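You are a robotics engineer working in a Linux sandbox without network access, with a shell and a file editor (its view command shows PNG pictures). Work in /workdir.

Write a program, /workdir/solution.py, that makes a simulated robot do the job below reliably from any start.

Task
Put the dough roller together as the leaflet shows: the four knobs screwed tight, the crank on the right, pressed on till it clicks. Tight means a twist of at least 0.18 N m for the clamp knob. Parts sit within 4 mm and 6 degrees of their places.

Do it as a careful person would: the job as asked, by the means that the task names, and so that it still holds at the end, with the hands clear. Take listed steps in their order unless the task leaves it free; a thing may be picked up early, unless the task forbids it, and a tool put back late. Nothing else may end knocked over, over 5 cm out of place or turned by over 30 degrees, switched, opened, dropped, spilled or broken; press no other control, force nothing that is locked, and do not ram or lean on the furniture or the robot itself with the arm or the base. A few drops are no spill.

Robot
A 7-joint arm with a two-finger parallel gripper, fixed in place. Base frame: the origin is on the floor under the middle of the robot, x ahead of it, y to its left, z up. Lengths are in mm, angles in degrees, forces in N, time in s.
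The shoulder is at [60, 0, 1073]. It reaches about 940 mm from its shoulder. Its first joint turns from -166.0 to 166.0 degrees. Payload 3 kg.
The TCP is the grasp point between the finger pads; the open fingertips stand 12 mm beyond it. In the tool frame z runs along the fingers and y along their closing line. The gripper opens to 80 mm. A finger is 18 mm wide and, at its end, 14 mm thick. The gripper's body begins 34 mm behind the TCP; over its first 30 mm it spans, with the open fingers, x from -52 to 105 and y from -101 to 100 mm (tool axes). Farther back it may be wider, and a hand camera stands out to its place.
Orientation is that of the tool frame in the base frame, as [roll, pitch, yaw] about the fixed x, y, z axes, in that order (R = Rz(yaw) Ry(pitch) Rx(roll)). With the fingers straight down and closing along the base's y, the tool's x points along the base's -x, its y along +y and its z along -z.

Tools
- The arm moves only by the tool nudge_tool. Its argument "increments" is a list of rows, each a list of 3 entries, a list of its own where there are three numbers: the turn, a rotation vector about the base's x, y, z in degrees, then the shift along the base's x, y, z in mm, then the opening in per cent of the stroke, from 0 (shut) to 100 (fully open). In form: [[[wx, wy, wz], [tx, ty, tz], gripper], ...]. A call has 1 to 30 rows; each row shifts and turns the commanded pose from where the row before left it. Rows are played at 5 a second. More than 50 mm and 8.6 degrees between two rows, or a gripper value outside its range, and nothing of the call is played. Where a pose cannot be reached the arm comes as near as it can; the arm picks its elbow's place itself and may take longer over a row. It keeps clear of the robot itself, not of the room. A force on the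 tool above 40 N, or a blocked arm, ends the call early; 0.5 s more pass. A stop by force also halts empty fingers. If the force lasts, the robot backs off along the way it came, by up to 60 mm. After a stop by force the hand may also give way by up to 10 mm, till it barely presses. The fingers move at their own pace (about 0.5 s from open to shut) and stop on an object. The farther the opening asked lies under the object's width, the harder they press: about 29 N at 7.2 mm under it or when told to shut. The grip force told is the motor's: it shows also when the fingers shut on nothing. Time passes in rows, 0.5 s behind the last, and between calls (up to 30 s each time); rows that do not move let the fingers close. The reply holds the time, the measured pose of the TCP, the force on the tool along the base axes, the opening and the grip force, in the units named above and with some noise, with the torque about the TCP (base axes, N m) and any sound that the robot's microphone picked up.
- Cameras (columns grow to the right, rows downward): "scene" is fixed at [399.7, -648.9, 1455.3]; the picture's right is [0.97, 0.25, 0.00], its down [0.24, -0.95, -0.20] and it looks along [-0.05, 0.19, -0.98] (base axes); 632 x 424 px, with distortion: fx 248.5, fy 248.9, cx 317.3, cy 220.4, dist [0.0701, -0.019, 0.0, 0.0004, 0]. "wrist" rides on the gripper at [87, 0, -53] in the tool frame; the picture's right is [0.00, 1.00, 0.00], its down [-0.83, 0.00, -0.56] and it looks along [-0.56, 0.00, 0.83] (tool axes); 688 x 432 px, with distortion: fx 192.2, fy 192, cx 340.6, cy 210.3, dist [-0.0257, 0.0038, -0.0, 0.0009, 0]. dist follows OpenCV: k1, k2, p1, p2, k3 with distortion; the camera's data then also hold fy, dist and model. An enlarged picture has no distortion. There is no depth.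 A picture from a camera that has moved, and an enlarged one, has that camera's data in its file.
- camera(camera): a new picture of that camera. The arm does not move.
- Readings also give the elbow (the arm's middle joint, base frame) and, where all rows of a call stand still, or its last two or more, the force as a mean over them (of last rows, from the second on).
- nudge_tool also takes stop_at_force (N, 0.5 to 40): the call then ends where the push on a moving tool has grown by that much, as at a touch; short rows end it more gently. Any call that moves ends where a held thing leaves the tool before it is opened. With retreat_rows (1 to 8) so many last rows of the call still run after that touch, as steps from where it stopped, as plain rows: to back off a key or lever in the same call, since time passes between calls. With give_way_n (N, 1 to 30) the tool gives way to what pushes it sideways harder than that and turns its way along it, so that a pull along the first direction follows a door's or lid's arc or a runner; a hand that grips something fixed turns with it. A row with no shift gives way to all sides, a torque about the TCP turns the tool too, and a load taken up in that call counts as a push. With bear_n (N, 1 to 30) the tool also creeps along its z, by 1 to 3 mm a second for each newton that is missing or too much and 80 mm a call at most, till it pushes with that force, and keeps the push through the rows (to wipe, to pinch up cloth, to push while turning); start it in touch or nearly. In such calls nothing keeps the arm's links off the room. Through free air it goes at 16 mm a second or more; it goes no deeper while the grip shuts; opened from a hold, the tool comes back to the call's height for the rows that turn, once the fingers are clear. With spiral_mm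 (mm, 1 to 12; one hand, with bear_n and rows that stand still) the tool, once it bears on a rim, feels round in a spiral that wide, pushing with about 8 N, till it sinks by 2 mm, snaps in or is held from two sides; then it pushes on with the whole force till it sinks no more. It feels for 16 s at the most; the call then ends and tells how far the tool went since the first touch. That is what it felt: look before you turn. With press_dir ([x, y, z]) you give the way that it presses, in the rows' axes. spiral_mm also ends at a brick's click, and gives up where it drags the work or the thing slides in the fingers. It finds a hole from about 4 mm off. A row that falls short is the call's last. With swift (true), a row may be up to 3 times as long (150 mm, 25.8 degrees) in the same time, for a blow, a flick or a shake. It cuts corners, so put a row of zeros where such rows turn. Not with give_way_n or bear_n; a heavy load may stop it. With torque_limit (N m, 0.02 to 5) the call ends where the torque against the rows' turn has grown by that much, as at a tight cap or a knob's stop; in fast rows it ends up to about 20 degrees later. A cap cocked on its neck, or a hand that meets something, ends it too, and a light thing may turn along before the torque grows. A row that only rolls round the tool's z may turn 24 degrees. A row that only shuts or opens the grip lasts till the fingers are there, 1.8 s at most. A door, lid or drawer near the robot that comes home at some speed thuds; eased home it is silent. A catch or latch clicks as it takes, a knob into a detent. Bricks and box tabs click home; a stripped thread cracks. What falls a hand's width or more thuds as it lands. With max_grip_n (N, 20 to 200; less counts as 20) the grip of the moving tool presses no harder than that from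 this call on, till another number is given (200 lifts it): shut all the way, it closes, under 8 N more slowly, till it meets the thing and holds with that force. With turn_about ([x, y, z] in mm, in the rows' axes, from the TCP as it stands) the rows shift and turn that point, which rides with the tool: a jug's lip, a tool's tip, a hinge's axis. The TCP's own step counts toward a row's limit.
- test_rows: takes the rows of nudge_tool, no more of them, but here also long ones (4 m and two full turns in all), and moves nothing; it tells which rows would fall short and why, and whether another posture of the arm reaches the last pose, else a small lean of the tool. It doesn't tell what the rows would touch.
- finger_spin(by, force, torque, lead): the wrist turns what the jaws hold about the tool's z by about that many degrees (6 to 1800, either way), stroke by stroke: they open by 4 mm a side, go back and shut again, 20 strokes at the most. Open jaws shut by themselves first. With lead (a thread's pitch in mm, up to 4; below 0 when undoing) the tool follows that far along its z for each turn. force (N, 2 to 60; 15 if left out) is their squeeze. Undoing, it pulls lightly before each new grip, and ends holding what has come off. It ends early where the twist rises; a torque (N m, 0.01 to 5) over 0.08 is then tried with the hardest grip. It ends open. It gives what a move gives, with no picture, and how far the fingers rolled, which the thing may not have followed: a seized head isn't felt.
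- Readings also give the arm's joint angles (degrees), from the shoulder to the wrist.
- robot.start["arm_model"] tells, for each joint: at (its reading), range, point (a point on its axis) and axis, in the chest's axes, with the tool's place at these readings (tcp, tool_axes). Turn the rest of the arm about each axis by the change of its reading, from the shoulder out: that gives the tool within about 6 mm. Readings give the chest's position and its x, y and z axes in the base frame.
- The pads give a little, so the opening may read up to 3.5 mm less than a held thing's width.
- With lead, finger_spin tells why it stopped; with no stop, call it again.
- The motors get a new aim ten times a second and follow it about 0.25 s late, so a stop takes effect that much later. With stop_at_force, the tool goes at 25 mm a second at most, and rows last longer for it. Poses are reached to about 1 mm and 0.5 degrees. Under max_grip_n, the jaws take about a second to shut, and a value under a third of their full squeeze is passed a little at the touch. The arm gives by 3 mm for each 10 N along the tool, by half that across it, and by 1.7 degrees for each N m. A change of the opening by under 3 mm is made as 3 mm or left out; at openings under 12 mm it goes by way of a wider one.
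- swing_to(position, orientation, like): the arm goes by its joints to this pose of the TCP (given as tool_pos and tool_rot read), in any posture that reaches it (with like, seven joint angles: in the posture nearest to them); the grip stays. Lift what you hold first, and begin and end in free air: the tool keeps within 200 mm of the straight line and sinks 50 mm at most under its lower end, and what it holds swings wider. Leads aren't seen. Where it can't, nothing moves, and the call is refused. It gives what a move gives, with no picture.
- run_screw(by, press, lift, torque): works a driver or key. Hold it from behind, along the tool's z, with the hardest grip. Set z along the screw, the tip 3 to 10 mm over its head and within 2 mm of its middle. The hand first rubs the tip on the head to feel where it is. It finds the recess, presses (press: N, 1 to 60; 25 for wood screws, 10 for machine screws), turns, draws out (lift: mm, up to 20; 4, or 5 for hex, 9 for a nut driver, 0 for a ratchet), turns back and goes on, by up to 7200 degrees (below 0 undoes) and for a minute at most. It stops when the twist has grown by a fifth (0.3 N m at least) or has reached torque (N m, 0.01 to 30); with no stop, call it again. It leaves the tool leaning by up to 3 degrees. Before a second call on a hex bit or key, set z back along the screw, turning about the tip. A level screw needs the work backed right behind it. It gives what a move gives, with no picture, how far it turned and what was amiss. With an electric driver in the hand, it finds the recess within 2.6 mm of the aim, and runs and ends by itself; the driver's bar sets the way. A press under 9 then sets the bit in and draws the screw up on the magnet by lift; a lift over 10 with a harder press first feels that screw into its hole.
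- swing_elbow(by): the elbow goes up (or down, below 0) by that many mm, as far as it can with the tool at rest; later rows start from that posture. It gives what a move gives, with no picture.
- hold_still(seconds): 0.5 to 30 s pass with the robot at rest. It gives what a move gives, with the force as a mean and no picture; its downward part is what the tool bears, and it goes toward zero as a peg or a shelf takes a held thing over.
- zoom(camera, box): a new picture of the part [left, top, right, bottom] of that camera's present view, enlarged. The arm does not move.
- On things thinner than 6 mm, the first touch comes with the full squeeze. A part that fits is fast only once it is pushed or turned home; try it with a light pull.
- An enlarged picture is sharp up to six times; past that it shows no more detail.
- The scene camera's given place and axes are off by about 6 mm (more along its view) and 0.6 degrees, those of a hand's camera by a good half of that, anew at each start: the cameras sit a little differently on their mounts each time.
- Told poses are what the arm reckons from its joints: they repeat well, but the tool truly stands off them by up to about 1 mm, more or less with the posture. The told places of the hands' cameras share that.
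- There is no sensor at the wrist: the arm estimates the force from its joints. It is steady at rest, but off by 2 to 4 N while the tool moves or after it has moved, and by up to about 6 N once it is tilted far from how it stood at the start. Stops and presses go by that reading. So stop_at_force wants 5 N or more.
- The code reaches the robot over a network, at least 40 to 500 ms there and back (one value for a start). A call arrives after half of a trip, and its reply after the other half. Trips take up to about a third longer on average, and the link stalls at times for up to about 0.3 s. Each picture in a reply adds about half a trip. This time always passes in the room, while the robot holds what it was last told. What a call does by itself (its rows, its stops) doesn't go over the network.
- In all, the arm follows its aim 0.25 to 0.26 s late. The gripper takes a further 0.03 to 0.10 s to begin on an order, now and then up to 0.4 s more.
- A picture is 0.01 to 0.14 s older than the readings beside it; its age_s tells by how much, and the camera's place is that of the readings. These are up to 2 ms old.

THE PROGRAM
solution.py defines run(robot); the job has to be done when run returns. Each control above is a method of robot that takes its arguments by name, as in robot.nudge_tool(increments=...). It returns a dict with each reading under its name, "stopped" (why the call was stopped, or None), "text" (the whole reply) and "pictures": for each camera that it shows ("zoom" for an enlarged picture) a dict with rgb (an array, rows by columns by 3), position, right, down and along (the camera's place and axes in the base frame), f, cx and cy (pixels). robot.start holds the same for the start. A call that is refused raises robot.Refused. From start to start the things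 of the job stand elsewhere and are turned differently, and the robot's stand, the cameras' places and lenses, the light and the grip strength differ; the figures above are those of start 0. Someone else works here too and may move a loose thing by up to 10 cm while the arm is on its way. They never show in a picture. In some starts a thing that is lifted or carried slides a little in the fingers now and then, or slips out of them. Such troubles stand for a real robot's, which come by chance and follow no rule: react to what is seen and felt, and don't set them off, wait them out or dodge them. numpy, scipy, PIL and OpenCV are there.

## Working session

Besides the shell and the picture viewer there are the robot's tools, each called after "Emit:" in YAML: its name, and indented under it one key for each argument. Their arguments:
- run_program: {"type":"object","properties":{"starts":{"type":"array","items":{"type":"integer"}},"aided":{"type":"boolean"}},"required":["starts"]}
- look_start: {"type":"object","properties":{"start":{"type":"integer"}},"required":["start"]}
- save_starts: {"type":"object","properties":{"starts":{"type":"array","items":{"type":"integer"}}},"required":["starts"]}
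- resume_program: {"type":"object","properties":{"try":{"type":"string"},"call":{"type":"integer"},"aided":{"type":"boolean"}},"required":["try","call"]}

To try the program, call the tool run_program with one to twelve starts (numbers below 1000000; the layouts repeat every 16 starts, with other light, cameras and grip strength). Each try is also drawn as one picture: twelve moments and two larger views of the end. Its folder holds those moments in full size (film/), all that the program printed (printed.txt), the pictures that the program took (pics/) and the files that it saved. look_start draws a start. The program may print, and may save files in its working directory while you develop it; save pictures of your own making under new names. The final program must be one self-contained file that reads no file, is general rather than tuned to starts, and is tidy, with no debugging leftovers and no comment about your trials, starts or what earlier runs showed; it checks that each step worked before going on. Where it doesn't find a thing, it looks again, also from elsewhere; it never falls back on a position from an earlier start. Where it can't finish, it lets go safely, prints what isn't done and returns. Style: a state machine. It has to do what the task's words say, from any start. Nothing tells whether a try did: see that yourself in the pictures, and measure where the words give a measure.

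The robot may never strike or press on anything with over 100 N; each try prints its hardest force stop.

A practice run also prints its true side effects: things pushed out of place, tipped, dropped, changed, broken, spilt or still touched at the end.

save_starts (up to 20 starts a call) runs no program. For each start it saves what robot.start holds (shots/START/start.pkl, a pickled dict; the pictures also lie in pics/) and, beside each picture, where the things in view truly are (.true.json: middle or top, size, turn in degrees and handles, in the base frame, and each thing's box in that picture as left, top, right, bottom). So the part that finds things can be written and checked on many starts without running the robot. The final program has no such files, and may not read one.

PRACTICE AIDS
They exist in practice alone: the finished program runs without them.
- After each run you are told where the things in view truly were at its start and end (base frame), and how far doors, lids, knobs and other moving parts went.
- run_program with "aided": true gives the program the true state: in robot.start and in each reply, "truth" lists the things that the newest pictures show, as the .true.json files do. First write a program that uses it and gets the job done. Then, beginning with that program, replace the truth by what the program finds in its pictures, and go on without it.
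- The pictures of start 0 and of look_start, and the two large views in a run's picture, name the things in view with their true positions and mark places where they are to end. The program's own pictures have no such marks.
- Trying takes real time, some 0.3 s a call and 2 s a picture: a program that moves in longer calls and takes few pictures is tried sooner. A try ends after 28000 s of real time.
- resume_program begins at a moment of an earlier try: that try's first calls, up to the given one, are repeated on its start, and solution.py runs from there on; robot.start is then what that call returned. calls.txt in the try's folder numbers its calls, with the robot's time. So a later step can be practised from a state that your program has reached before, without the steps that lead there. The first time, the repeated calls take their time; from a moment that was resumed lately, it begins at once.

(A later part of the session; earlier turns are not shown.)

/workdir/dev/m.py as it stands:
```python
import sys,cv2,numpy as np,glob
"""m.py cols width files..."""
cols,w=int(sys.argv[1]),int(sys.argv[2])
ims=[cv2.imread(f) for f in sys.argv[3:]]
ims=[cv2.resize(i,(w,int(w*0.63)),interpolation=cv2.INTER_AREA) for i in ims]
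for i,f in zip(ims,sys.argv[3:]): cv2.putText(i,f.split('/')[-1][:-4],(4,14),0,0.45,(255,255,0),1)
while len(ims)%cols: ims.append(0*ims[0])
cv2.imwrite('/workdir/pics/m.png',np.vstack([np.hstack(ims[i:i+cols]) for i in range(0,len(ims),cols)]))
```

```bash
cd /workdir && python3 dev/m.py 2 688 runs/026_start19/s045_check.jpg runs/026_start19/s046_check.jpg runs/026_start25/s039_check.jpg runs/026_start25/s040_check.jpg && ls pics/m.png; for s in 16 17 18 20 22 23; do echo == $s; grep -n -E "entered|  down |examined (t|p)|SETBACK|  insertion" runs/026_start$s/log.txt | grep -v route | cut -c1-130 | head -42; done
```

```text
pics/m.png
== 16
59:  insertion 0.09 [0.0 0.0 74.5 | 0.0 0.0 0.0] 0
70:  entered -7.71 (-0.70 -1.50 -5.70) None
71:  down 0.09 of 0 (-1.40 0.30 -1.10) None
107:  insertion 0.06 [-88.0 0.0 95.5 | 0.0 0.0 0.0] 0
120:  entered -8.20 (-1.00 1.60 1.40) None
121:  down 0.40 of 0 (-1.70 -1.60 1.50) None
129:  examined tall block s0.87/m191/n2 (0.29 0.01 0.18) 0.21 err(0.9 0.5 -0.2)
157:  insertion 0.02 [88.0 0.0 95.5 | 0.0 0.0 0.0] 0
168:  entered -8.10 (-1.10 -0.30 0.20) None
169:  down 0.40 of 0 (-0.40 0.60 3.00) None
177:  examined tall block s0.91/m235/n2 (-0.28 -0.42 0.51) 0.59 err(0.9 0.7 0.2)
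203:  insertion 0.00 [0.0 0.0 116.5 | 0.0 0.0 0.0] 0
214:  entered -7.57 (-2.40 1.60 -4.60) None
215:  down 0.33 of 0 (1.20 0.30 3.30) None
223:  examined plain roller s0.76/m398/n2 (-0.26 0.43 -0.42) 0.24 err(0.5 0.6 -0.8)
255:  insertion 1.20 [88.0 0.0 126.5 | 0.0 0.0 0.0] 18
266:  entered -7.59 (-1.50 1.20 -1.00) None
267:  down 16.61 of 18 (0.50 1.20 -0.90) None
275:  examined top block s0.89/m275/n2 (0.04 0.51 13.88) 0.47 err(0.9 0.1 -0.5)
278:SETBACK the top block isn't home
287:  examined top block s0.91/m238/n2 (-0.09 -0.02 0.34) 0.85 err(0.5 1.0 0.0)
315:  insertion 1.20 [-88.0 0.0 126.5 | 0.0 0.0 180.0] 18
328:  entered -7.77 (-0.90 0.50 -0.20) None
329:  down 13.53 of 15 (-0.80 1.30 -0.10) None
337:  examined top block s0.92/m270/n2 (-0.21 -0.69 0.57) 0.64 err(0.4 0.2 0.2)
366:  insertion 0.03 [88.0 27.0 146.5 | 0.0 0.0 45.0] 6.70
420:  insertion 0.02 [88.0 -27.0 146.5 | 0.0 0.0 -120.0] 6.70
462:  insertion 0.00 [-88.0 -27.0 146.5 | 0.0 0.0 -60.0] 6.70
504:  insertion 0.03 [-88.0 27.0 146.5 | 0.0 0.0 30.0] 6.70
545:  insertion 0.24 [103.0 0.0 74.5 | 90.0 15.0 90.0] 0
556:  entered -8.20 (1.00 0.30 0.20) None
== 17
59:  insertion 0.02 [0.0 0.0 74.5 | 0.0 0.0 0.0] 0
70:  entered -8.23 (-1.90 1.70 -4.20) None
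71:  down 0.67 of 0 (-4.30 3.70 -0.40) None
112:  insertion 0.13 [-88.0 0.0 95.5 | 0.0 0.0 180.0] 0
123:  entered -7.95 (-1.70 2.90 -2.30) None
124:  down 0.45 of 0 (-2.10 1.30 0.40) stopped in row 14: the force on the tool changed by as much as was asked; the commanded pos
132:  examined tall block s0.84/m216/n2 (0.39 0.52 0.72) 0.56 err(-0.6 0.4 1.3)
158:  insertion 0.07 [88.0 0.0 95.5 | 0.0 0.0 0.0] 0
169:  entered -7.53 (0.30 2.60 -2.00) None
170:  down 0.57 of 0 (-1.80 2.10 -2.10) stopped in row 14: the force on the tool changed by as much as was asked; the commanded po
178:  examined tall block s0.90/m201/n2 (0.27 0.73 -0.11) 0.45 err(-0.5 0.4 0.4)
204:  insertion 0.01 [0.0 0.0 116.5 | 0.0 0.0 0.0] 0
215:  entered -7.95 (-2.00 1.90 -4.90) None
216:  down 1.45 of 0 (-3.00 -1.20 3.50) None
224:  examined plain roller s0.79/m448/n2 (-1.13 -0.02 -0.51) 0.04 err(0.4 0.4 0.0)
254:  insertion 1.25 [-88.0 0.0 126.5 | 0.0 0.0 180.0] 18
265:  entered -8.37 (-0.80 1.00 -2.40) None
266:  down 17.23 of 18 (-0.80 1.30 -1.80) None
274:  examined top block s0.89/m235/n2 (-0.51 -0.46 0.89) 0.41 err(-0.4 0.0 1.4)
303:  insertion 0.06 [88.0 0.0 126.5 | 0.0 0.0 180.0] 0
314:  entered -7.64 (0.10 0.20 -1.70) None
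315:  down 13.66 of 0 (-0.80 1.10 -1.60) stopped in row 3: the force on the tool changed by as much as was asked; the commanded po
323:  examined top block s0.92/m251/n2 (-0.41 0.58 0.64) 0.14 err(-0.0 0.1 1.2)
352:  insertion 0.01 [-88.0 27.0 146.5 | 0.0 0.0 0.0] 6.70
407:  insertion 0.00 [88.0 27.0 146.5 | 0.0 0.0 60.0] 6.70
449:  insertion 0.04 [-88.0 -27.0 146.5 | 0.0 0.0 165.0] 6.70
491:  insertion 0.20 [88.0 -27.0 146.5 | 0.0 0.0 180.0] 6.70
532:  insertion 0.62 [103.0 0.0 74.5 | 90.0 0.0 90.0] 0
543:  entered -7.21 (-0.50 -1.10 -3.40) None
== 18
59:  insertion 0.00 [0.0 0.0 74.5 | 0.0 0.0 0.0] 0
70:  entered -7.68 (1.20 -0.40 -4.20) None
71:  down 0.32 of 0 (2.70 1.20 1.40) None
106:  insertion 0.78 [88.0 0.0 95.5 | 0.0 0.0 0.0] 9
117:  entered -8.09 (1.50 -0.10 0.10) None
118:  down 56.21 of 9 (0.20 0.00 2.00) stopped in row 4: the force on the tool changed by as much as was asked; the commanded pose
126:  examined tall block s0.94/m275/n2 (0.47 0.13 0.74) 0.43 err(0.3 -0.5 0.3)
156:  insertion 0.05 [-88.0 0.0 95.5 | 0.0 0.0 0.0] 0
167:  entered -7.40 (1.10 1.30 0.70) None
168:  down 0.60 of 0 (-0.70 -0.40 6.40) None
176:  examined tall block s0.91/m274/n2 (0.06 0.19 0.66) 0.10 err(-0.1 -0.6 0.2)
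202:  insertion 0.00 [0.0 0.0 116.5 | 0.0 0.0 0.0] 0
213:  entered -7.88 (-0.30 0.40 -2.70) None
214:  down 0.72 of 0 (1.80 -0.20 2.70) None
222:  examined plain roller s0.76/m408/n2 (-0.53 -0.85 -0.89) 1.74 err(1.0 -2.0 -1.3)
250:  insertion 0.00 [-88.0 0.0 126.5 | 0.0 0.0 180.0] 0
261:  entered -7.63 (0.20 0.40 1.20) None
262:  down 0.27 of 0 (-0.10 -0.40 6.60) None
270:  examined top block s0.90/m206/n2 (0.09 -0.37 -0.05) 0.77 err(0.7 0.3 -0.5)
297:  insertion 1.20 [88.0 0.0 126.5 | 0.0 0.0 0.0] 18
308:  entered -7.69 (0.20 -0.20 0.90) None
309:  down 16.91 of 18 (1.00 0.00 -0.10) None
317:  examined top block s0.93/m222/n2 (-0.33 -0.34 0.00) 0.47 err(-0.4 0.1 -0.4)
345:  insertion 0.03 [88.0 27.0 146.5 | 0.0 0.0 -120.0] 6.70
397:  insertion 0.03 [-88.0 -27.0 146.5 | 0.0 0.0 45.0] 6.70
439:  insertion 0.01 [88.0 -27.0 146.5 | 0.0 0.0 15.0] 6.70
480:  insertion 0.03 [-88.0 27.0 146.5 | 0.0 0.0 -90.0] 6.70
521:  insertion 0.22 [103.0 0.0 74.5 | 90.0 15.0 90.0] 0
532:  entered -7.88 (1.60 0.70 -0.40) None
== 20
59:  insertion 0.06 [0.0 0.0 74.5 | 0.0 0.0 0.0] 0
70:  entered -7.52 (1.50 -0.20 -4.40) None
71:  down -0.22 of 0 (-0.50 -0.60 -1.60) None
110:  insertion 0.01 [88.0 0.0 95.5 | 0.0 0.0 180.0] 0
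121:  entered -0.15 (1.70 1.90 0.30) stopped in row 5: the force on the tool changed by as much as was asked; the commanded pose n
122:SETBACK the tall block didn't go in
129:  insertion 0.00 [88.0 0.0 95.5 | 0.0 0.0 180.0] 0
139:  entered -0.05 (1.20 -1.30 1.10) stopped in row 5: the force on the tool changed by as much as was asked; the commanded pose 
140:SETBACK the tall block didn't go in
147:  insertion 0.00 [88.0 0.0 95.5 | 0.0 0.0 180.0] 0
157:  entered -0.02 (1.10 0.40 -0.20) stopped in row 5: the force on the tool changed by as much as was asked; the commanded pose 
158:SETBACK the tall block didn't go in
165:  insertion 0.00 [88.0 0.0 95.5 | 0.0 0.0 180.0] 0
175:  entered 0.16 (2.00 0.90 1.00) stopped in row 5: the force on the tool changed by as much as was asked; the commanded pose no
176:SETBACK the tall block didn't go in
183:  insertion 0.00 [88.0 0.0 95.5 | 0.0 0.0 180.0] 0
193:  entered -0.12 (-0.30 0.00 2.10) stopped in row 6: the force on the tool changed by as much as was asked; the commanded pose 
194:SETBACK the tall block didn't go in
224:  insertion 0.20 [88.0 0.0 95.5 | 0.0 0.0 0.0] 3
235:  entered -0.28 (0.50 0.90 -0.70) stopped in row 5: the force on the tool changed by as much as was asked; the commanded pose 
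236:SETBACK the tall block didn't go in
243:  insertion 0.20 [88.0 0.0 95.5 | 0.0 0.0 0.0] 3
253:  entered 0.02 (1.10 1.20 -0.30) stopped in row 6: the force on the tool changed by as much as was asked; the commanded pose n
254:SETBACK the tall block didn't go in
261:  insertion 0.20 [88.0 0.0 95.5 | 0.0 0.0 0.0] 3
271:  entered -0.05 (2.00 0.60 0.50) stopped in row 4: the force on the tool changed by as much as was asked; the commanded pose n
272:SETBACK the tall block didn't go in
279:  insertion 0.20 [88.0 0.0 95.5 | 0.0 0.0 0.0] 3
289:  entered -0.12 (2.60 0.70 -1.00) stopped in row 5: the force on the tool changed by as much as was asked; the commanded pose 
290:SETBACK the tall block didn't go in
297:  insertion 0.20 [88.0 0.0 95.5 | 0.0 0.0 0.0] 3
307:  entered 0.03 (1.50 0.70 1.50) stopped in row 5: the force on the tool changed by as much as was asked; the commanded pose no
308:SETBACK the tall block didn't go in
344:  insertion 0.20 [-88.0 0.0 95.5 | 0.0 0.0 180.0] 3
355:  entered -0.03 (1.90 1.80 -1.50) stopped in row 6: the force on the tool changed by as much as was asked; the commanded pose 
356:SETBACK the tall block didn't go in
363:  insertion 0.20 [-88.0 0.0 95.5 | 0.0 0.0 0.0] 3
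374:  entered -7.65 (4.20 -0.40 -1.00) None
375:  down 55.65 of 3 (4.90 1.80 -0.50) stopped in row 4: the force on the tool changed by as much as was asked; the commanded pos
383:  examined tall block s0.86/m208/n2 (-0.24 -0.47 0.76) 0.19 err(-0.1 -0.3 1.1)
409:  insertion 0.18 [88.0 0.0 95.5 | 0.0 0.0 180.0] 0
420:  entered -0.10 (2.40 0.50 1.90) stopped in row 6: the force on the tool changed by as much as was asked; the commanded pose n
== 22
59:  insertion 0.00 [0.0 0.0 74.5 | 0.0 0.0 0.0] 0
70:  entered -7.55 (-0.70 -0.20 -3.40) None
71:  down 0.05 of 0 (-1.40 1.10 0.40) None
106:  insertion 1.37 [88.0 0.0 95.5 | 0.0 0.0 0.0] 9
117:  entered -7.32 (0.50 -3.60 1.50) None
118:  down 57.58 of 9 (-0.20 -0.80 1.70) stopped in row 3: the force on the tool changed by as much as was asked; the commanded po
126:  examined tall block s0.93/m391/n2 (0.36 -1.47 57.22) 0.37 err(0.6 0.4 1.2)
129:SETBACK the tall block isn't home
138:  examined tall block s0.93/m290/n2 (0.30 -0.99 1.45) 0.33 err(0.4 -0.0 1.4)
170:  insertion 0.00 [-88.0 0.0 95.5 | 0.0 0.0 0.0] 0
183:  entered -8.13 (-1.10 -0.40 1.00) None
184:  down 0.57 of 0 (-2.20 -1.50 1.90) None
192:  examined tall block s0.76/m181/n2 (-0.74 0.19 1.63) 0.26 err(0.1 -0.1 1.6)
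218:  insertion 0.00 [0.0 0.0 116.5 | 0.0 0.0 180.0] 0
229:  entered -7.29 (-2.70 -2.90 -3.10) None
230:  down 0.01 of 0 (-4.20 2.10 4.40) None
238:  examined plain roller s0.73/m359/n2 (-0.66 0.01 0.07) 1.54 err(-1.1 -0.3 0.0)
266:  insertion 1.00 [-88.0 0.0 126.5 | 0.0 0.0 0.0] 15
277:  entered -0.16 (-1.30 -0.50 1.80) stopped in row 5: the force on the tool changed by as much as was asked; the commanded pose
278:SETBACK the top block didn't go in
285:  insertion 1.00 [-88.0 0.0 126.5 | 0.0 0.0 0.0] 15
295:  entered -0.13 (0.70 -2.00 2.00) stopped in row 6: the force on the tool changed by as much as was asked; the commanded pose 
296:SETBACK the top block didn't go in
303:  insertion 1.00 [-88.0 0.0 126.5 | 0.0 0.0 0.0] 15
313:  entered -8.09 (-1.70 -0.60 1.00) None
314:  down 14.21 of 15 (-1.70 -0.60 2.10) None
322:  examined top block s0.94/m360/n2 (-0.04 0.06 15.32) 0.47 err(0.7 0.3 1.3)
325:SETBACK the top block isn't home
329:SETBACK a move was stopped: stopped in row 2: the force on the tool passed its limit at 40 N (the readings are from after the 
337:  examined top block s0.75/m160/n2 (-1.09 0.42 1.77) 2.42 err(0.9 -0.9 1.7)
366:  insertion 1.20 [88.0 0.0 126.5 | 0.0 0.0 0.0] 18
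377:  entered -7.57 (-4.80 -1.60 2.70) None
378:  down 14.43 of 15 (-4.70 -3.00 4.00) None
386:  examined top block s0.94/m314/n2 (1.02 -0.25 1.19) 1.08 err(0.2 0.0 1.2)
415:  insertion 0.27 [88.0 27.0 146.5 | 0.0 0.0 15.0] 6.70
468:  insertion 0.02 [-88.0 27.0 146.5 | 0.0 0.0 -165.0] 6.70
510:  insertion 0.02 [88.0 -27.0 146.5 | 0.0 0.0 105.0] 6.70
551:  insertion 0.03 [-88.0 -27.0 146.5 | 0.0 0.0 -60.0] 6.70
592:  insertion 3.39 [103.0 0.0 74.5 | 90.0 45.0 90.0] 0
600:SETBACK the crank has turned in the fingers
607:  insertion 1.83 [103.0 0.0 74.5 | 90.0 45.0 90.0] 0
625:  entered -7.06 (-2.30 -0.70 -0.10) None
== 23
59:  insertion 0.00 [0.0 0.0 74.5 | 0.0 0.0 0.0] 0
70:  entered -7.17 (-0.30 -0.10 -3.20) None
71:  down 0.23 of 0 (-0.90 0.00 1.30) None
97:SETBACK the fingers met something at the tall block
139:  insertion 0.06 [88.0 0.0 95.5 | 0.0 0.0 0.0] 0
150:  entered -7.79 (0.00 -1.50 0.30) None
151:  down 0.81 of 0 (0.10 -0.70 3.40) None
159:  examined tall block s0.91/m198/n2 (0.07 0.19 -0.28) 0.20 err(0.1 -0.3 -0.5)
177:SETBACK a move was stopped: stopped in row 2: the arm was blocked; the commanded pose is now the measured one
203:  insertion 3.26 [-88.0 0.0 95.5 | 0.0 0.0 0.0] 3
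214:  entered -7.74 (0.10 0.40 -2.90) None
215:  down 1.86 of 3 (0.30 -0.80 -2.60) None
223:  examined tall block s0.89/m284/n2 (-0.02 -0.13 0.77) 0.32 err(0.1 0.3 -78.5)
249:  insertion 0.00 [0.0 0.0 116.5 | 0.0 0.0 180.0] 0
260:  entered -8.14 (-0.10 0.00 -4.10) None
261:  down 0.76 of 0 (-0.20 0.40 0.30) None
269:  examined plain roller s0.81/m474/n2 (-1.80 -0.58 -0.02) 0.26 err(-0.6 0.3 -0.3)
298:  insertion 0.04 [-88.0 0.0 126.5 | 0.0 0.0 180.0] 0
309:  entered -7.76 (-0.80 -0.50 0.60) None
310:  down 0.44 of 0 (-0.70 -0.50 3.50) None
318:  examined top block s0.93/m226/n2 (0.61 0.03 0.16) 0.16 err(0.4 0.1 -0.1)
346:  insertion 1.20 [88.0 0.0 126.5 | 0.0 0.0 180.0] 18
357:  entered -8.24 (0.00 -0.20 0.90) None
358:  down 17.26 of 18 (0.50 -0.30 0.30) None
366:  examined top block s0.95/m242/n2 (0.28 -0.18 0.35) 0.22 err(-0.6 -0.5 0.1)
394:  insertion 0.03 [-88.0 -27.0 146.5 | 0.0 0.0 45.0] 6.70
449:  insertion 0.02 [88.0 -27.0 146.5 | 0.0 0.0 165.0] 6.70
490:  insertion 0.03 [-88.0 27.0 146.5 | 0.0 0.0 75.0] 6.70
532:  insertion 0.02 [88.0 27.0 146.5 | 0.0 0.0 0.0] 6.70
576:SETBACK a move was stopped: stopped in row 5: the arm was blocked; the commanded pose is now the measured one
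595:SETBACK the crank isn't where it was seen
621:  insertion 0.65 [103.0 0.0 74.5 | 90.0 0.0 90.0] 0
632:  entered -7.49 (0.70 -1.00 -0.60) None
```

View /workdir/pics/m.png

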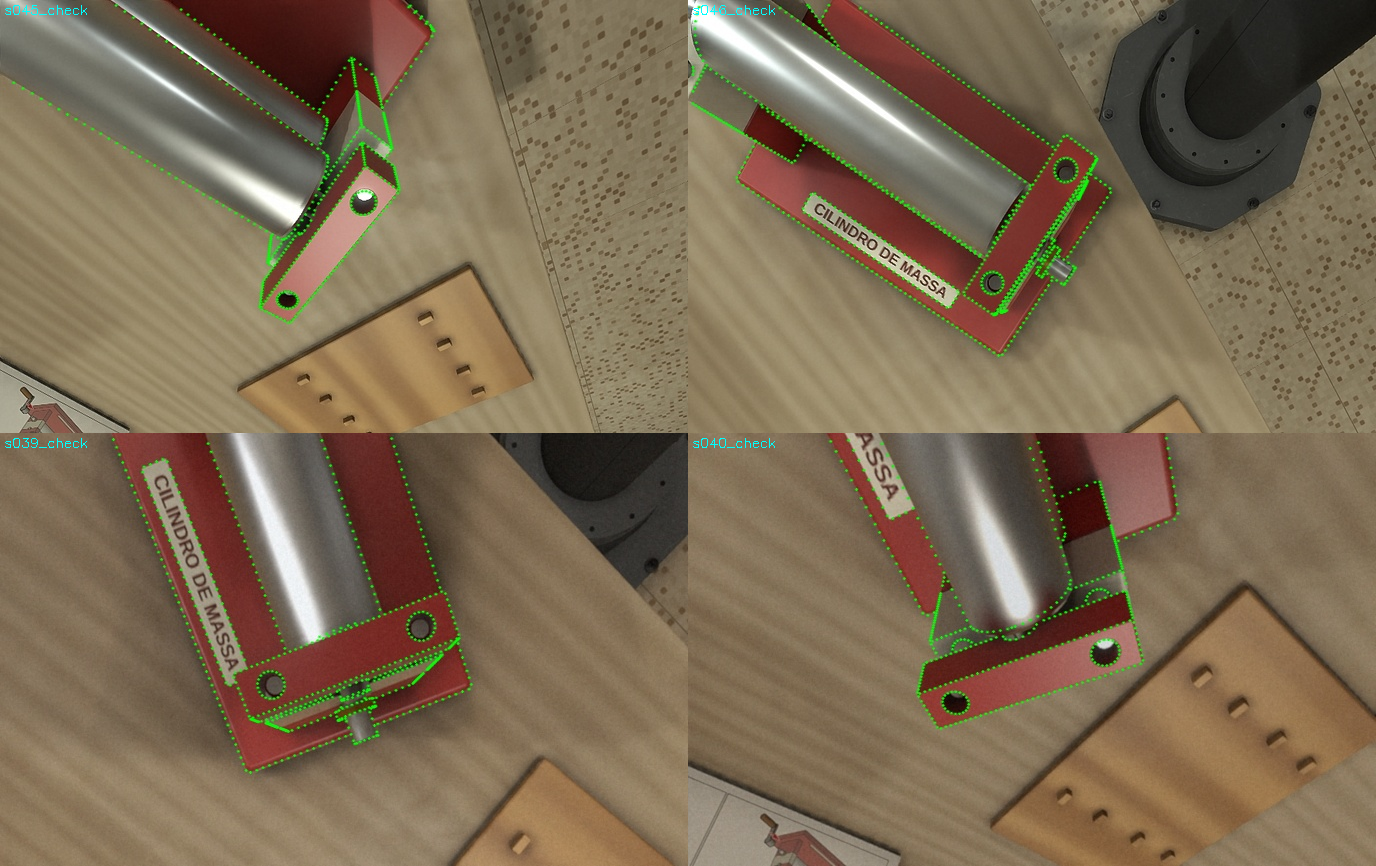

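```bash
cd /workdir && grep -v "    shot\|  route\|    call" runs/026_start20/log.txt | sed -n 1,125p | cut -c1-200
```

```text
STATE find_frame 1.10 cpu 0 wall 2
frame [355.3 349.6 742.5 | -0.0 -0.0 -48.8] s0.93/m645/n1 err(-3.7 -4.4 2.5)
STATE survey 7.00 cpu 12 wall 24
  large leaflet [499.0 717.4 742.5 | -0.0 -0.0 -48.4] s0.85/m379/n1 
calibrated [358.7 354.3 740.8 | 0.0 0.0 -49.1] [-1.0 4.7 3.8 | 0.0 0.1 0.4] s0.88/m3007/n5 err(-0.3 0.3 0.8)
  seen knob [-10.4 333.0 758.9 | 94.3 69.8 69.2] s0.53/m10/n1 1.00 err(-554.4 212.0 0.9)
  seen top block [478.5 228.4 759.0 | -0.1 0.1 139.3] s0.96/m500/n3 0.98 err(0.5 0.4 1.0)
  seen tall block [575.2 250.5 769.7 | 0.1 0.1 69.8] s0.94/m565/n3 1.00 err(0.2 0.5 0.7)
  seen tall block [652.0 320.1 769.9 | 0.1 -0.4 16.4] s0.90/m554/n3 1.00 err(0.0 1.1 0.9)
  seen top block [520.2 192.6 758.8 | -0.1 0.0 139.4] s0.91/m476/n3 0.94 err(0.2 0.6 0.8)
  seen knob [660.5 169.1 758.5 | -0.1 1.0 -18.1] s0.90/m179/n3 0.87 err(-0.5 1.1 0.5)
  seen knob [586.1 172.8 758.6 | 0.7 0.6 -3.8] s0.85/m162/n3 0.72 err(0.1 0.8 0.6)
  seen knob [544.0 122.0 758.5 | 0.4 0.3 -10.1] s0.83/m154/n3 0.78 err(-0.0 1.0 0.5)
  seen drive roller [177.3 581.4 769.1 | 0.0 0.5 34.7] s0.71/m653/n3 0.77 err(-0.3 -0.5 1.0)
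  seen plain roller [132.0 646.3 770.0 | 0.0 1.4 34.9] s0.69/m424/n3 0.85 err(-0.0 -1.7 2.0)
  seen crank [653.7 244.1 763.1 | 103.6 -2.8 -12.0] s0.67/m257/n3 0.88 err(-0.7 0.2 -1.1)
  large board [578.1 222.0 740.5 | 0.0 0.0 -41.0] s0.82/m369/n3 err(0.1 1.0 0.5)
STATE next_step 56.30 cpu 50 wall 185
STATE choose 56.30 cpu 50 wall 185
  seen plain roller [131.6 647.5 768.0 | 0.0 -0.4 34.4] s0.78/m438/n2 0.81 err(-0.4 -0.5 0.0)
  seen drive roller [177.4 581.5 767.9 | 0.0 -0.4 34.7] s0.70/m410/n2 0.70 err(-0.2 -0.3 -0.0)
  grasp 0.24 [0.0 0.0 2.0 | -180.0 0.0 -180.0] 40 60
STATE pick 93.10 cpu 52 wall 212
  last look s0.71/m209/n1 (0.36 0.30) err(-0.2 -0.3 -0.0)
  strayed (0.69 0.41 -0.05) 0.24
  gripped (-0.53 -0.06 -0.05) 39.40 of 40
STATE lift 103.80 cpu 52 wall 222
STATE carry 106.60 cpu 52 wall 225
  in hand s0.75/m130/n1 s0.75/m130/n1 moved (0.32 -0.42 0.11 0.04 1.13 -0.03) w 39.40 err(-0.5 -0.6 -0.7)
  insertion 0.06 [0.0 0.0 74.5 | 0.0 0.0 0.0] 0
  frame s0.73/m75/n1 (-0.18 -0.49 0.02) err(-0.4 -0.2 0.8)
STATE align 111.70 cpu 52 wall 233
  in hand s0.80/m148/n1 s0.80/m148/n1 moved (-0.04 -0.17 -0.20 0.02 -0.15 0.10) w 39.40 err(-1.0 -0.0 0.4)
STATE insert 115.80 cpu 53 wall 239
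  strayed (0.21 0.49 -0.03) 0.23
  entered -7.52 (1.50 -0.20 -4.40) None
  down -0.22 of 0 (-0.50 -0.60 -1.60) None
STATE release 120.70 cpu 53 wall 245
STATE check 124.80 cpu 53 wall 249
  frame s0.91/m1172/n2 (0.24 0.43 -0.04) err(-0.2 0.2 0.8)
  examined drive roller s0.82/m548/n2 (-0.31 -0.43 -0.37) 0.15 err(0.1 0.4 -0.0)
STATE next_step 130.40 cpu 54 wall 255
STATE choose 130.40 cpu 54 wall 255
  seen tall block [575.3 250.0 769.3 | -0.1 0.1 69.8] s0.97/m413/n2 1.00 err(0.3 0.0 0.3)
  seen tall block [652.4 319.5 769.5 | -0.0 -0.2 16.5] s0.97/m340/n2 1.00 err(0.4 0.5 0.5)
  seen crank [654.3 243.8 764.9 | 103.0 -0.4 -11.8] s0.85/m249/n2 0.73 err(-0.3 -0.1 0.0)
  seen knob [586.3 172.4 758.3 | 0.1 -0.4 -4.3] s0.91/m95/n2 0.93 err(0.3 0.4 0.3)
  seen knob [543.9 120.7 757.4 | 0.0 -0.1 -10.5] s0.90/m60/n1 0.91 err(-0.1 -0.3 -0.6)
  seen knob [660.9 168.8 758.3 | 0.5 0.4 -11.7] s0.88/m58/n1 0.99 err(-0.1 0.8 0.3)
  grasp 0.02 [0.0 0.0 17.0 | 180.0 0.0 -90.0] 16 36
STATE pick 136.70 cpu 55 wall 264
  last look s0.99/m163/n1 (0.85 0.21) err(0.4 0.5 0.5)
  strayed (0.43 0.24 -0.02) 0.18
  gripped (-0.16 -0.33 -0.12) 15.60 of 16
STATE lift 151.10 cpu 55 wall 276
STATE carry 153.80 cpu 55 wall 283
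  in hand s0.97/m152/n1 s0.97/m152/n1 moved (-0.75 -0.48 0.48 -0.34 -0.13 0.07) w 15.60 err(0.3 0.8 0.2)
  insertion 0.01 [88.0 0.0 95.5 | 0.0 0.0 180.0] 0
  frame s0.83/m389/n1 (0.11 -0.21 0.22) err(-0.1 0.0 0.8)
STATE align 158.60 cpu 56 wall 294
  in hand s0.98/m155/n1 s0.98/m155/n1 moved (0.21 -0.08 -0.09 -0.06 0.11 0.06) w 15.60 err(-0.8 0.1 0.5)
STATE insert 162.80 cpu 57 wall 302
  strayed (0.15 0.40 0.20) 0.13
  entered -0.15 (1.70 1.90 0.30) stopped in row 5: the force on the tool changed by as much as was asked; the commanded pose now lies on the row's line, as far along as the tool got
SETBACK the tall block didn't go in
STATE recover 168.50 cpu 57 wall 312
STATE carry 170.80 cpu 57 wall 316
  in hand s0.98/m153/n1 s0.98/m153/n1 moved (-0.17 -0.01 0.07 0.02 -0.31 0.01) w 15.60 err(-0.8 0.2 -0.1)
  insertion 0.00 [88.0 0.0 95.5 | 0.0 0.0 180.0] 0
  frame s0.77/m325/n1 (0.66 -0.00 0.11) err(0.6 0.0 0.8)
STATE align 172.40 cpu 57 wall 320
  in hand s0.98/m155/n1 s0.98/m155/n1 moved (0.08 0.03 -0.07 -0.02 0.06 -0.05) w 15.60 err(-0.7 0.2 0.3)
STATE insert 176.80 cpu 58 wall 329
  strayed (0.33 -0.27 -0.10) 0.10
  entered -0.05 (1.20 -1.30 1.10) stopped in row 5: the force on the tool changed by as much as was asked; the commanded pose now lies on the row's line, as far along as the tool got
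SETBACK the tall block didn't go in
STATE recover 182.40 cpu 58 wall 339
STATE carry 184.80 cpu 58 wall 342
  in hand s0.98/m154/n1 s0.98/m154/n1 moved (-0.11 -0.02 0.04 0.02 -0.25 0.01) w 15.60 err(-1.2 0.5 0.3)
  insertion 0.00 [88.0 0.0 95.5 | 0.0 0.0 180.0] 0
  frame s0.77/m327/n1 (-0.08 0.04 -0.08) err(0.5 0.1 0.8)
STATE align 186.30 cpu 58 wall 347
  in hand s0.99/m155/n1 s0.99/m155/n1 moved (0.08 0.01 -0.07 0.01 0.04 -0.03) w 15.60 err(-1.2 0.3 0.8)
STATE insert 190.70 cpu 59 wall 354
  strayed (0.25 -0.23 -0.33) 0.16
  entered -0.02 (1.10 0.40 -0.20) stopped in row 5: the force on the tool changed by as much as was asked; the commanded pose now lies on the row's line, as far along as the tool got
SETBACK the tall block didn't go in
STATE recover 196.30 cpu 59 wall 364
STATE carry 198.70 cpu 59 wall 368
  in hand s0.98/m153/n1 s0.98/m153/n1 moved (-0.14 -0.01 0.05 0.02 -0.19 -0.00) w 15.60 err(-0.7 -0.1 0.1)
  insertion 0.00 [88.0 0.0 95.5 | 0.0 0.0 180.0] 0
  frame s0.81/m372/n1 (-0.25 0.09 -0.01) err(0.3 0.1 0.8)
STATE align 200.20 cpu 59 wall 373
  in hand s0.98/m155/n1 s0.98/m155/n1 moved (0.09 0.00 -0.04 0.00 0.07 -0.03) w 15.60 err(-1.4 0.3 0.6)
STATE insert 204.50 cpu 60 wall 381
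  strayed (-0.10 -0.24 0.09) 0.27
  entered 0.16 (2.00 0.90 1.00) stopped in row 5: the force on the tool changed by as much as was asked; the commanded pose now lies on the row's line, as far along as the tool got
SETBACK the tall block didn't go in
STATE recover 210.30 cpu 60 wall 392
STATE carry 212.60 cpu 60 wall 395
  in hand s0.98/m153/n1 s0.98/m153/n1 moved (-0.11 -0.01 0.04 0.02 -0.09 0.02) w 15.60 err(-1.3 0.3 0.5)
  insertion 0.00 [88.0 0.0 95.5 | 0.0 0.0 180.0] 0
  frame s0.82/m381/n1 (0.01 -0.05 0.08) err(0.3 0.1 0.8)
STATE align 214.20 cpu 60 wall 400
  in hand s0.99/m155/n1 s0.99/m155/n1 moved (0.09 0.01 -0.06 -0.01 0.05 -0.03) w 15.60 err(-1.2 0.4 0.2)
STATE insert 218.50 cpu 61 wall 408
  strayed (-0.19 -0.20 0.27) 0.27
  entered -0.12 (-0.30 0.00 2.10) stopped in row 6: the force on the tool changed by as much as was asked; the commanded pose now lies on the row's line, as far along as the tool got
SETBACK the tall block didn't go in
STATE recover 224.40 cpu 61 wall 418
STATE put_down 226.70 cpu 61 wall 422
  in hand s0.91/m134/n1 s0.91/m134/n1 moved (-0.13 -0.02 -0.03 0.20 -0.16 0.06) w 15.60 err(0.1 0.1 0.8)
STATE next_step 244.80 cpu 62 wall 453
STATE choose 244.80 cpu 62 wall 453
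  seen tall block [419.5 494.7 761.0 | 0.3 -0.1 -81.0] s0.94/m275/n2 1.00 err(0.5 -0.3 -0.0)
  grasp 0.01 [0.0 0.0 17.0 | 180.0 0.0 90.0] 16 36
STATE pick 251.40 cpu 63 wall 460
  last look s0.97/m157/n1 (1.48 0.20) err(0.5 -0.3 -0.0)
  strayed (-0.14 0.28 0.12) 0.15
  gripped (-0.24 -0.02 0.12) 15.60 of 16
STATE lift 264.50 cpu 63 wall 471
STATE carry 267.20 cpu 63 wall 476
  in hand s0.91/m135/n1 s0.91/m135/n1 moved (-1.80 -0.54 -0.68 -0.32 -0.49 0.04) w 15.60 err(-0.9 0.4 -0.1)
  insertion 0.20 [88.0 0.0 95.5 | 0.0 0.0 0.0] 3
  frame s0.81/m375/n1 (0.01 -0.14 -0.05) err(0.3 -0.0 0.8)
```

```bash
cd /workdir && cat src/c_vision.py; ls runs/026_start20/ | head -50
```

```text
# --------------------------------------------------------------------------
# Pictures, and fitting shapes to the edges in them
# --------------------------------------------------------------------------

def camera_pose(picture):
    axes = np.c_[picture["right"], picture["down"], picture["along"]]
    return pose(picture["position"], Rotation.from_matrix(axes).as_matrix())


def sample(image, uv):
    uv = np.asarray(uv, np.float32)
    return cv2.remap(image, uv[..., 0], uv[..., 1], cv2.INTER_LINEAR, borderMode=cv2.BORDER_REPLICATE)


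def log_colour(rgb):
    """Red over green, green over blue and brightness, as logarithms: shadows change only the last."""
    L = np.log(cv2.GaussianBlur(rgb.astype(np.float32), (0, 0), 1.0) + 6)
    return np.dstack([L[..., 0] - L[..., 1], L[..., 1] - L[..., 2], L.mean(2)])


class View:
    """A picture without distortion. cover lists (shape, pose) of what rides with the camera."""

    def __init__(self, picture, correction=np.eye(4), tool=None, cover=()):
        self.rgb, self.tool, self.cover = picture["rgb"], tool, list(cover)
        self.told = camera_pose(picture)
        self.cam = self.told @ correction
        self.f, self.centre = picture["f"], np.array([picture["cx"], picture["cy"]])
        lab = cv2.cvtColor(self.rgb.astype(np.float32) / 255, cv2.COLOR_RGB2Lab)
        self.lab = cv2.GaussianBlur(lab * np.float32([1, 1.6, 1.6]), (0, 0), 0.8)

    @property
    def eye(self):
        return self.cam[:3, 3]

    def project(self, P):
        q = apply(inv(self.cam), P)
        depth = np.maximum(q[..., 2], 1.0)
        return self.centre + self.f * q[..., :2] / depth[..., None], depth

    def rays(self, uv):
        uv = np.atleast_2d(uv)
        return np.c_[(uv - self.centre) / self.f, np.ones(len(uv))] @ self.cam[:3, :3].T

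    def on_plane(self, uv, height):
        rays = self.rays(uv)
        return self.eye + rays * ((height - self.eye[2]) / np.minimum(rays[:, 2], -1e-3))[:, None]

    def shows(self, P, others=(), border=4):
        """Which points lie in the picture and behind none of the other things."""
        uv = self.project(P)[0]
        seen = ((uv > border) & (uv < np.array(self.rgb.shape[1::-1]) - border - 1)).all(1)
        for shape, T in [*self.cover, *others]:
            back = inv(T)
            seen[seen] = ~shape.hides(apply(back, self.eye), apply(back, P[seen]), 0.6)
        return seen


class Edges:
    """The edge points of a posed shape that a view shows."""

    def __init__(self, view, shape, T, others=()):
        eye = apply(inv(T), view.eye)
        E = shape.outline(eye)
        E = E[~shape.hides(eye, E[:, :3], -0.5)]
        self.all_weight = E[:, 6].sum()
        E = E[view.shows(apply(T, E[:, :3]), others)]
        self.view, self.P, self.weight = view, apply(T, E[:, :3]), E[:, 6]
        self.uv, self.depth = view.project(self.P)
        t = view.project(self.P + 0.1 * E[:, 3:6] @ T[:3, :3].T)[0] - self.uv
        length = np.linalg.norm(t, axis=1) + 1e-9
        self.weight = self.weight * np.clip(length * self.depth / (0.07 * view.f), 0.1, 1)
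        self.tangent = t / length[:, None]
        self.normal = self.tangent[:, ::-1] * (-1, 1)
        self.mm = self.depth / view.f       # the size of a pixel

    def search(self, reach):
        """The way to the best edge within reach (mm), across each point, and its strength (0 to 1)."""
        if not len(self.P):
            return np.zeros(0), np.zeros(0)
        span = max(2.5, reach / self.mm.mean())
        s = np.arange(-np.ceil(span) - 1, np.ceil(span) + 1.1, 0.5)
        line = self.uv[:, None] + s[:, None] * self.normal[:, None]
        profile = sum(sample(self.view.lab, line + k * self.tangent[:, None]) for k in (-1.5, 0, 1.5)) / 3
        step, s = np.linalg.norm(profile[:, 4:] - profile[:, :-4], axis=2), s[3:-3]
        a, b, c = step[:, :-2], step[:, 1:-1], step[:, 2:]
        merit = ((b >= c) & (b > a)) * np.sqrt(b) * np.exp(-0.7 * (s / span) ** 2)
        rows, best = np.arange(len(merit)), merit.argmax(1)
        a, b, c = a[rows, best], b[rows, best], c[rows, best]
        found = merit[rows, best] > 0
        offset = s[best] + 0.25 * (a - c) / np.minimum(a - 2 * b + c, -1e-6)
        return np.where(found, offset, 0) * self.mm, found * np.clip((b - 1.5) / 5, 0, 1)

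    def directions(self):
        """For each point the direction in space whose component moves it across its edge."""
        q = apply(inv(self.view.cam), self.P)
        return np.c_[self.normal, -(self.normal * q[:, :2]).sum(1) / self.depth] @ self.view.cam[:3, :3].T


def robust_step(J, r, weight, scale, stiffness, offset):
    d = np.zeros(J.shape[1])
    for _ in range(5):
        w = weight / (1 + ((r - J @ d) / scale) ** 2) ** 2
        d = np.linalg.solve(J.T @ (J * w[:, None]) + stiffness, J.T @ (w * r) - stiffness @ offset)
    return d


def stiffness_of(sigmas, axes=np.eye(3), pivot=np.zeros(3)):
    """From how far a pose may be off along the given axes: three sigmas in mm (at the pivot), three in degrees."""
    k = np.diag(1 / np.r_[sigmas[:3], np.radians(sigmas[3:])] ** 2)
    J = np.kron(np.eye(2), axes.T)
    J[:3, 3:] = axes.T @ np.cross(np.eye(3), pivot).T
    return J.T @ k @ J


def moved(T, d):
    return pose(T[:3, 3] + d[:3], Rotation.from_rotvec(d[3:6]).as_matrix() @ T[:3, :3])


def difference(T, start):
    return np.r_[T[:3, 3] - start[:3, 3], np.radians(rotvec(T[:3, :3] @ start[:3, :3].T))]


def fit(shape, start, views, stiffness, others=(), reaches=(4, 3, 2, 1.2, 0.8, 0.8)):
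    """Moves a shape from start until its edges lie on those in the views."""
    T = start
    if len(shape.phases) > 1:
        spin = np.r_[0, 0, 0, 0.1 * T[:3, 2]]
        stiffness = np.linalg.inv(np.linalg.inv(stiffness) + np.outer(spin, spin))
    for reach in reaches:
        J, r, w = [], [], []
        for view in views:
            e = Edges(view, shape, T, others)
            offset, strength = e.search(reach)
            m = e.directions()
            J.append(np.c_[m, np.cross(e.P - T[:3, 3], m)])
            r.append(offset)
            w.append(strength * e.weight / (0.6 + 2 * e.mm ** 2))
        if not sum(map(len, r)):
            break
        T = moved(T, robust_step(np.vstack(J), np.concatenate(r), np.concatenate(w), 0.4 * reach + 0.1,
                                 stiffness, difference(T, start)))
    return T


Support = namedtuple("Support", "share merit views")


def edge_support(shape, T, views, others=(), least=0.4):
    """How well the views that show enough of a shape bear out its edges, and how many views these are."""
    hit, seen, count = 0.0, 1e-6, 0
    for view in views:
        e = Edges(view, shape, T, others)
        if e.weight.sum() > least * e.all_weight:
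            offset, strength = e.search(1.0)
            hit += (e.weight * strength * np.exp(-0.5 * (offset / (0.3 + 0.7 * e.mm)) ** 2)).sum()
            seen, count = seen + e.weight.sum(), count + 1
    return Support(hit / seen, (hit - 0.45 * seen) * shape.step, count)


def calibrate(views, T, correction):
    """Finds how the hand's camera sits on its mount, from views of the frame; also the frame's pose."""
    start, stiffness = T, np.zeros((12, 12))
    stiffness[:6, :6] = stiffness_of((20, 20, 20, 0.002, 0.002, 10))
    stiffness[6:, 6:] = stiffness_of((5, 5, 5, 0.5, 0.5, 0.5))
    for reach in (7, 6, 5, 4, 3, 2, 1.5, 1, 1, 1):
        J, r, w = [], [], []
        for view in views:
            view.cam = view.told @ correction
            e = Edges(view, FRAME, T)
            offset, strength = e.search(reach)
            m, axes = e.directions(), view.cam[:3, :3]
            J.append(np.c_[m, np.cross(e.P - T[:3, 3], m), -m @ axes, -np.cross(e.P - view.eye, m) @ axes])
            r.append(offset)
            w.append(strength * e.weight)
        d = robust_step(np.vstack(J), np.concatenate(r), np.concatenate(w), 0.4 * reach + 0.1, stiffness,
                        np.r_[difference(T, start), difference(correction, np.eye(4))])
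        T, correction = moved(T, d), correction @ moved(np.eye(4), d[6:])
    for view in views:
        view.cam = view.told @ correction
    return T, correction
calls.txt
film
film.png
log.txt
pics
printed.txt
s001_far.jpg
s002_far.jpg
s003_far.jpg
s004_far.jpg
s005_far.jpg
s006_near.jpg
s007_near.jpg
s008_last.jpg
s009_held.jpg
s010_align.jpg
s011_check.jpg
s012_check.jpg
s013_near.jpg
s014_near.jpg
s015_last.jpg
s016_held.jpg
s017_align.jpg
s018_held.jpg
s019_align.jpg
s020_held.jpg
s021_align.jpg
s022_held.jpg
s023_align.jpg
s024_held.jpg
s025_align.jpg
s026_near.jpg
s027_near.jpg
s028_last.jpg
s029_held.jpg
s030_align.jpg
s031_held.jpg
s032_align.jpg
s033_held.jpg
s034_align.jpg
s035_held.jpg
s036_align.jpg
s037_held.jpg
s038_align.jpg
s039_near.jpg
s040_near.jpg
s041_last.jpg
s042_held.jpg
s043_align.jpg
s044_held.jpg
```

```bash
cd /workdir && cat build.py; cat dev/data.py; ls shots; grep -n -A1 "STATE insert" runs/026_start20/log.txt | head -8; grep -n -A1 "STATE insert\|STATE press" runs/026_start19/log.txt | head -30; sed -n 1,5p runs/026_start20/calls.txt | cut -c1-200
```

```text
"""build.py [-|--final|experiment.py]: concatenates src/*.py into dev/core.py; solution.py becomes that, or the experiment"""
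import sys,glob
core=''.join(open(f).read() for f in sorted(glob.glob('/workdir/src/[a-z]_*.py')))
open('/workdir/dev/core.py','w').write(core)
a=sys.argv[1:]
if a==['--final']:
    open('/workdir/solution.py','w').write('\n'.join(l for l in core.split('\n') if not l.endswith('# dbg')).rstrip()+'\n')
elif a!=['-']:
    open('/workdir/solution.py','w').write(open(a[0]).read() if a else core)
import sys,glob,pickle
sys.path.insert(0,'/workdir/dev'); sys.path.insert(0,'/workdir')
from xlib import *
def load(k):
    return pickle.load(open(sorted(glob.glob(f'/workdir/runs/01[01]_start{k}/log.pkl'))[-1],'rb'))
def things(D):
    out={}
    for t in [D['start']['truth']]+[e['truth'] for e in D['log'] if 'truth' in e]:
        t=t.get('things',t) if isinstance(t,dict) else t
        for x in t: out[(x['name'],tuple(x['centre']))]=x
    return list(out.values())
def grid(ims,cols,w,name):
    ims=[cv2.resize(i,(w,int(w*0.63)),interpolation=cv2.INTER_AREA) for i in ims]
    ims=[i if i.ndim==3 else cv2.cvtColor(i,cv2.COLOR_GRAY2BGR) for i in ims]
    while len(ims)%cols: ims.append(0*ims[0])
    cv2.imwrite('/workdir/pics/'+name,np.vstack([np.hstack(ims[i:i+cols]) for i in range(0,len(ims),cols)]))
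SH={'roller frame':FRAME,'drive roller':DRIVE,'plain roller':PLAIN,'tall bearing block':TALL,'top bearing block':TOP,'clamp knob':KNOB,'crank':CRANK,'parts board':BOARD}
def true_pose(x):
    """approximate; None where the truth does not tell"""
    n,c=x['name'],np.array(x['centre']); R=turn(Z,x['yaw'])
    if n=='roller frame' or n=='parts board': return pose((*c[:2],740),R)
    if n=='plain roller': return pose(c,turn(Z,x['yaw']+90))
    if n=='drive roller': R=turn(Z,x['yaw']+90); return pose(c-9*R[:,0],R)
    if x['tilt']==0 and n!='crank': return pose(c,R)
    if x['tilt']==0: return pose(c-R@(27,0,36),R)
import json
def pics(run,kind='zoom'):
    out=[]
    for f in sorted(glob.glob(f'/workdir/runs/{run}*/pics/*_{kind}.json')):
        d=json.load(open(f)); d['rgb']=cv2.imread(f[:-4]+'png')[...,::-1].copy(); d['file']=f; out.append(d)
    return out
0
1
10
11
12
13
14
15
2
3
4
5
6
7
8
9
67:STATE insert 115.80 cpu 53 wall 239
68-    call 63
--
118:STATE insert 162.80 cpu 57 wall 302
119-    call 100
--
136:STATE insert 176.80 cpu 58 wall 329
137-    call 114
67:STATE insert 123.30 cpu 45 wall 245
68-    call 64
--
159:STATE insert 203.70 cpu 53 wall 344
160-    call 125
--
205:STATE insert 251.20 cpu 56 wall 408
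206-    call 161
--
251:STATE insert 303.00 cpu 60 wall 469
252-    call 197
--
302:STATE insert 355.10 cpu 65 wall 541
303-    call 237
--
318:STATE press 369.90 cpu 66 wall 562
319-    call 249
--
330:STATE press 384.30 cpu 66 wall 577
331-    call 260
--
342:STATE press 398.70 cpu 67 wall 592
343-    call 271
--
390:STATE insert 449.70 cpu 74 wall 657
391-    call 309
1 1.1 s hold_still
2 1.1 s zoom
3 1.2 s zoom
4 7.0 s swing_to
5 7.1 s zoom
```

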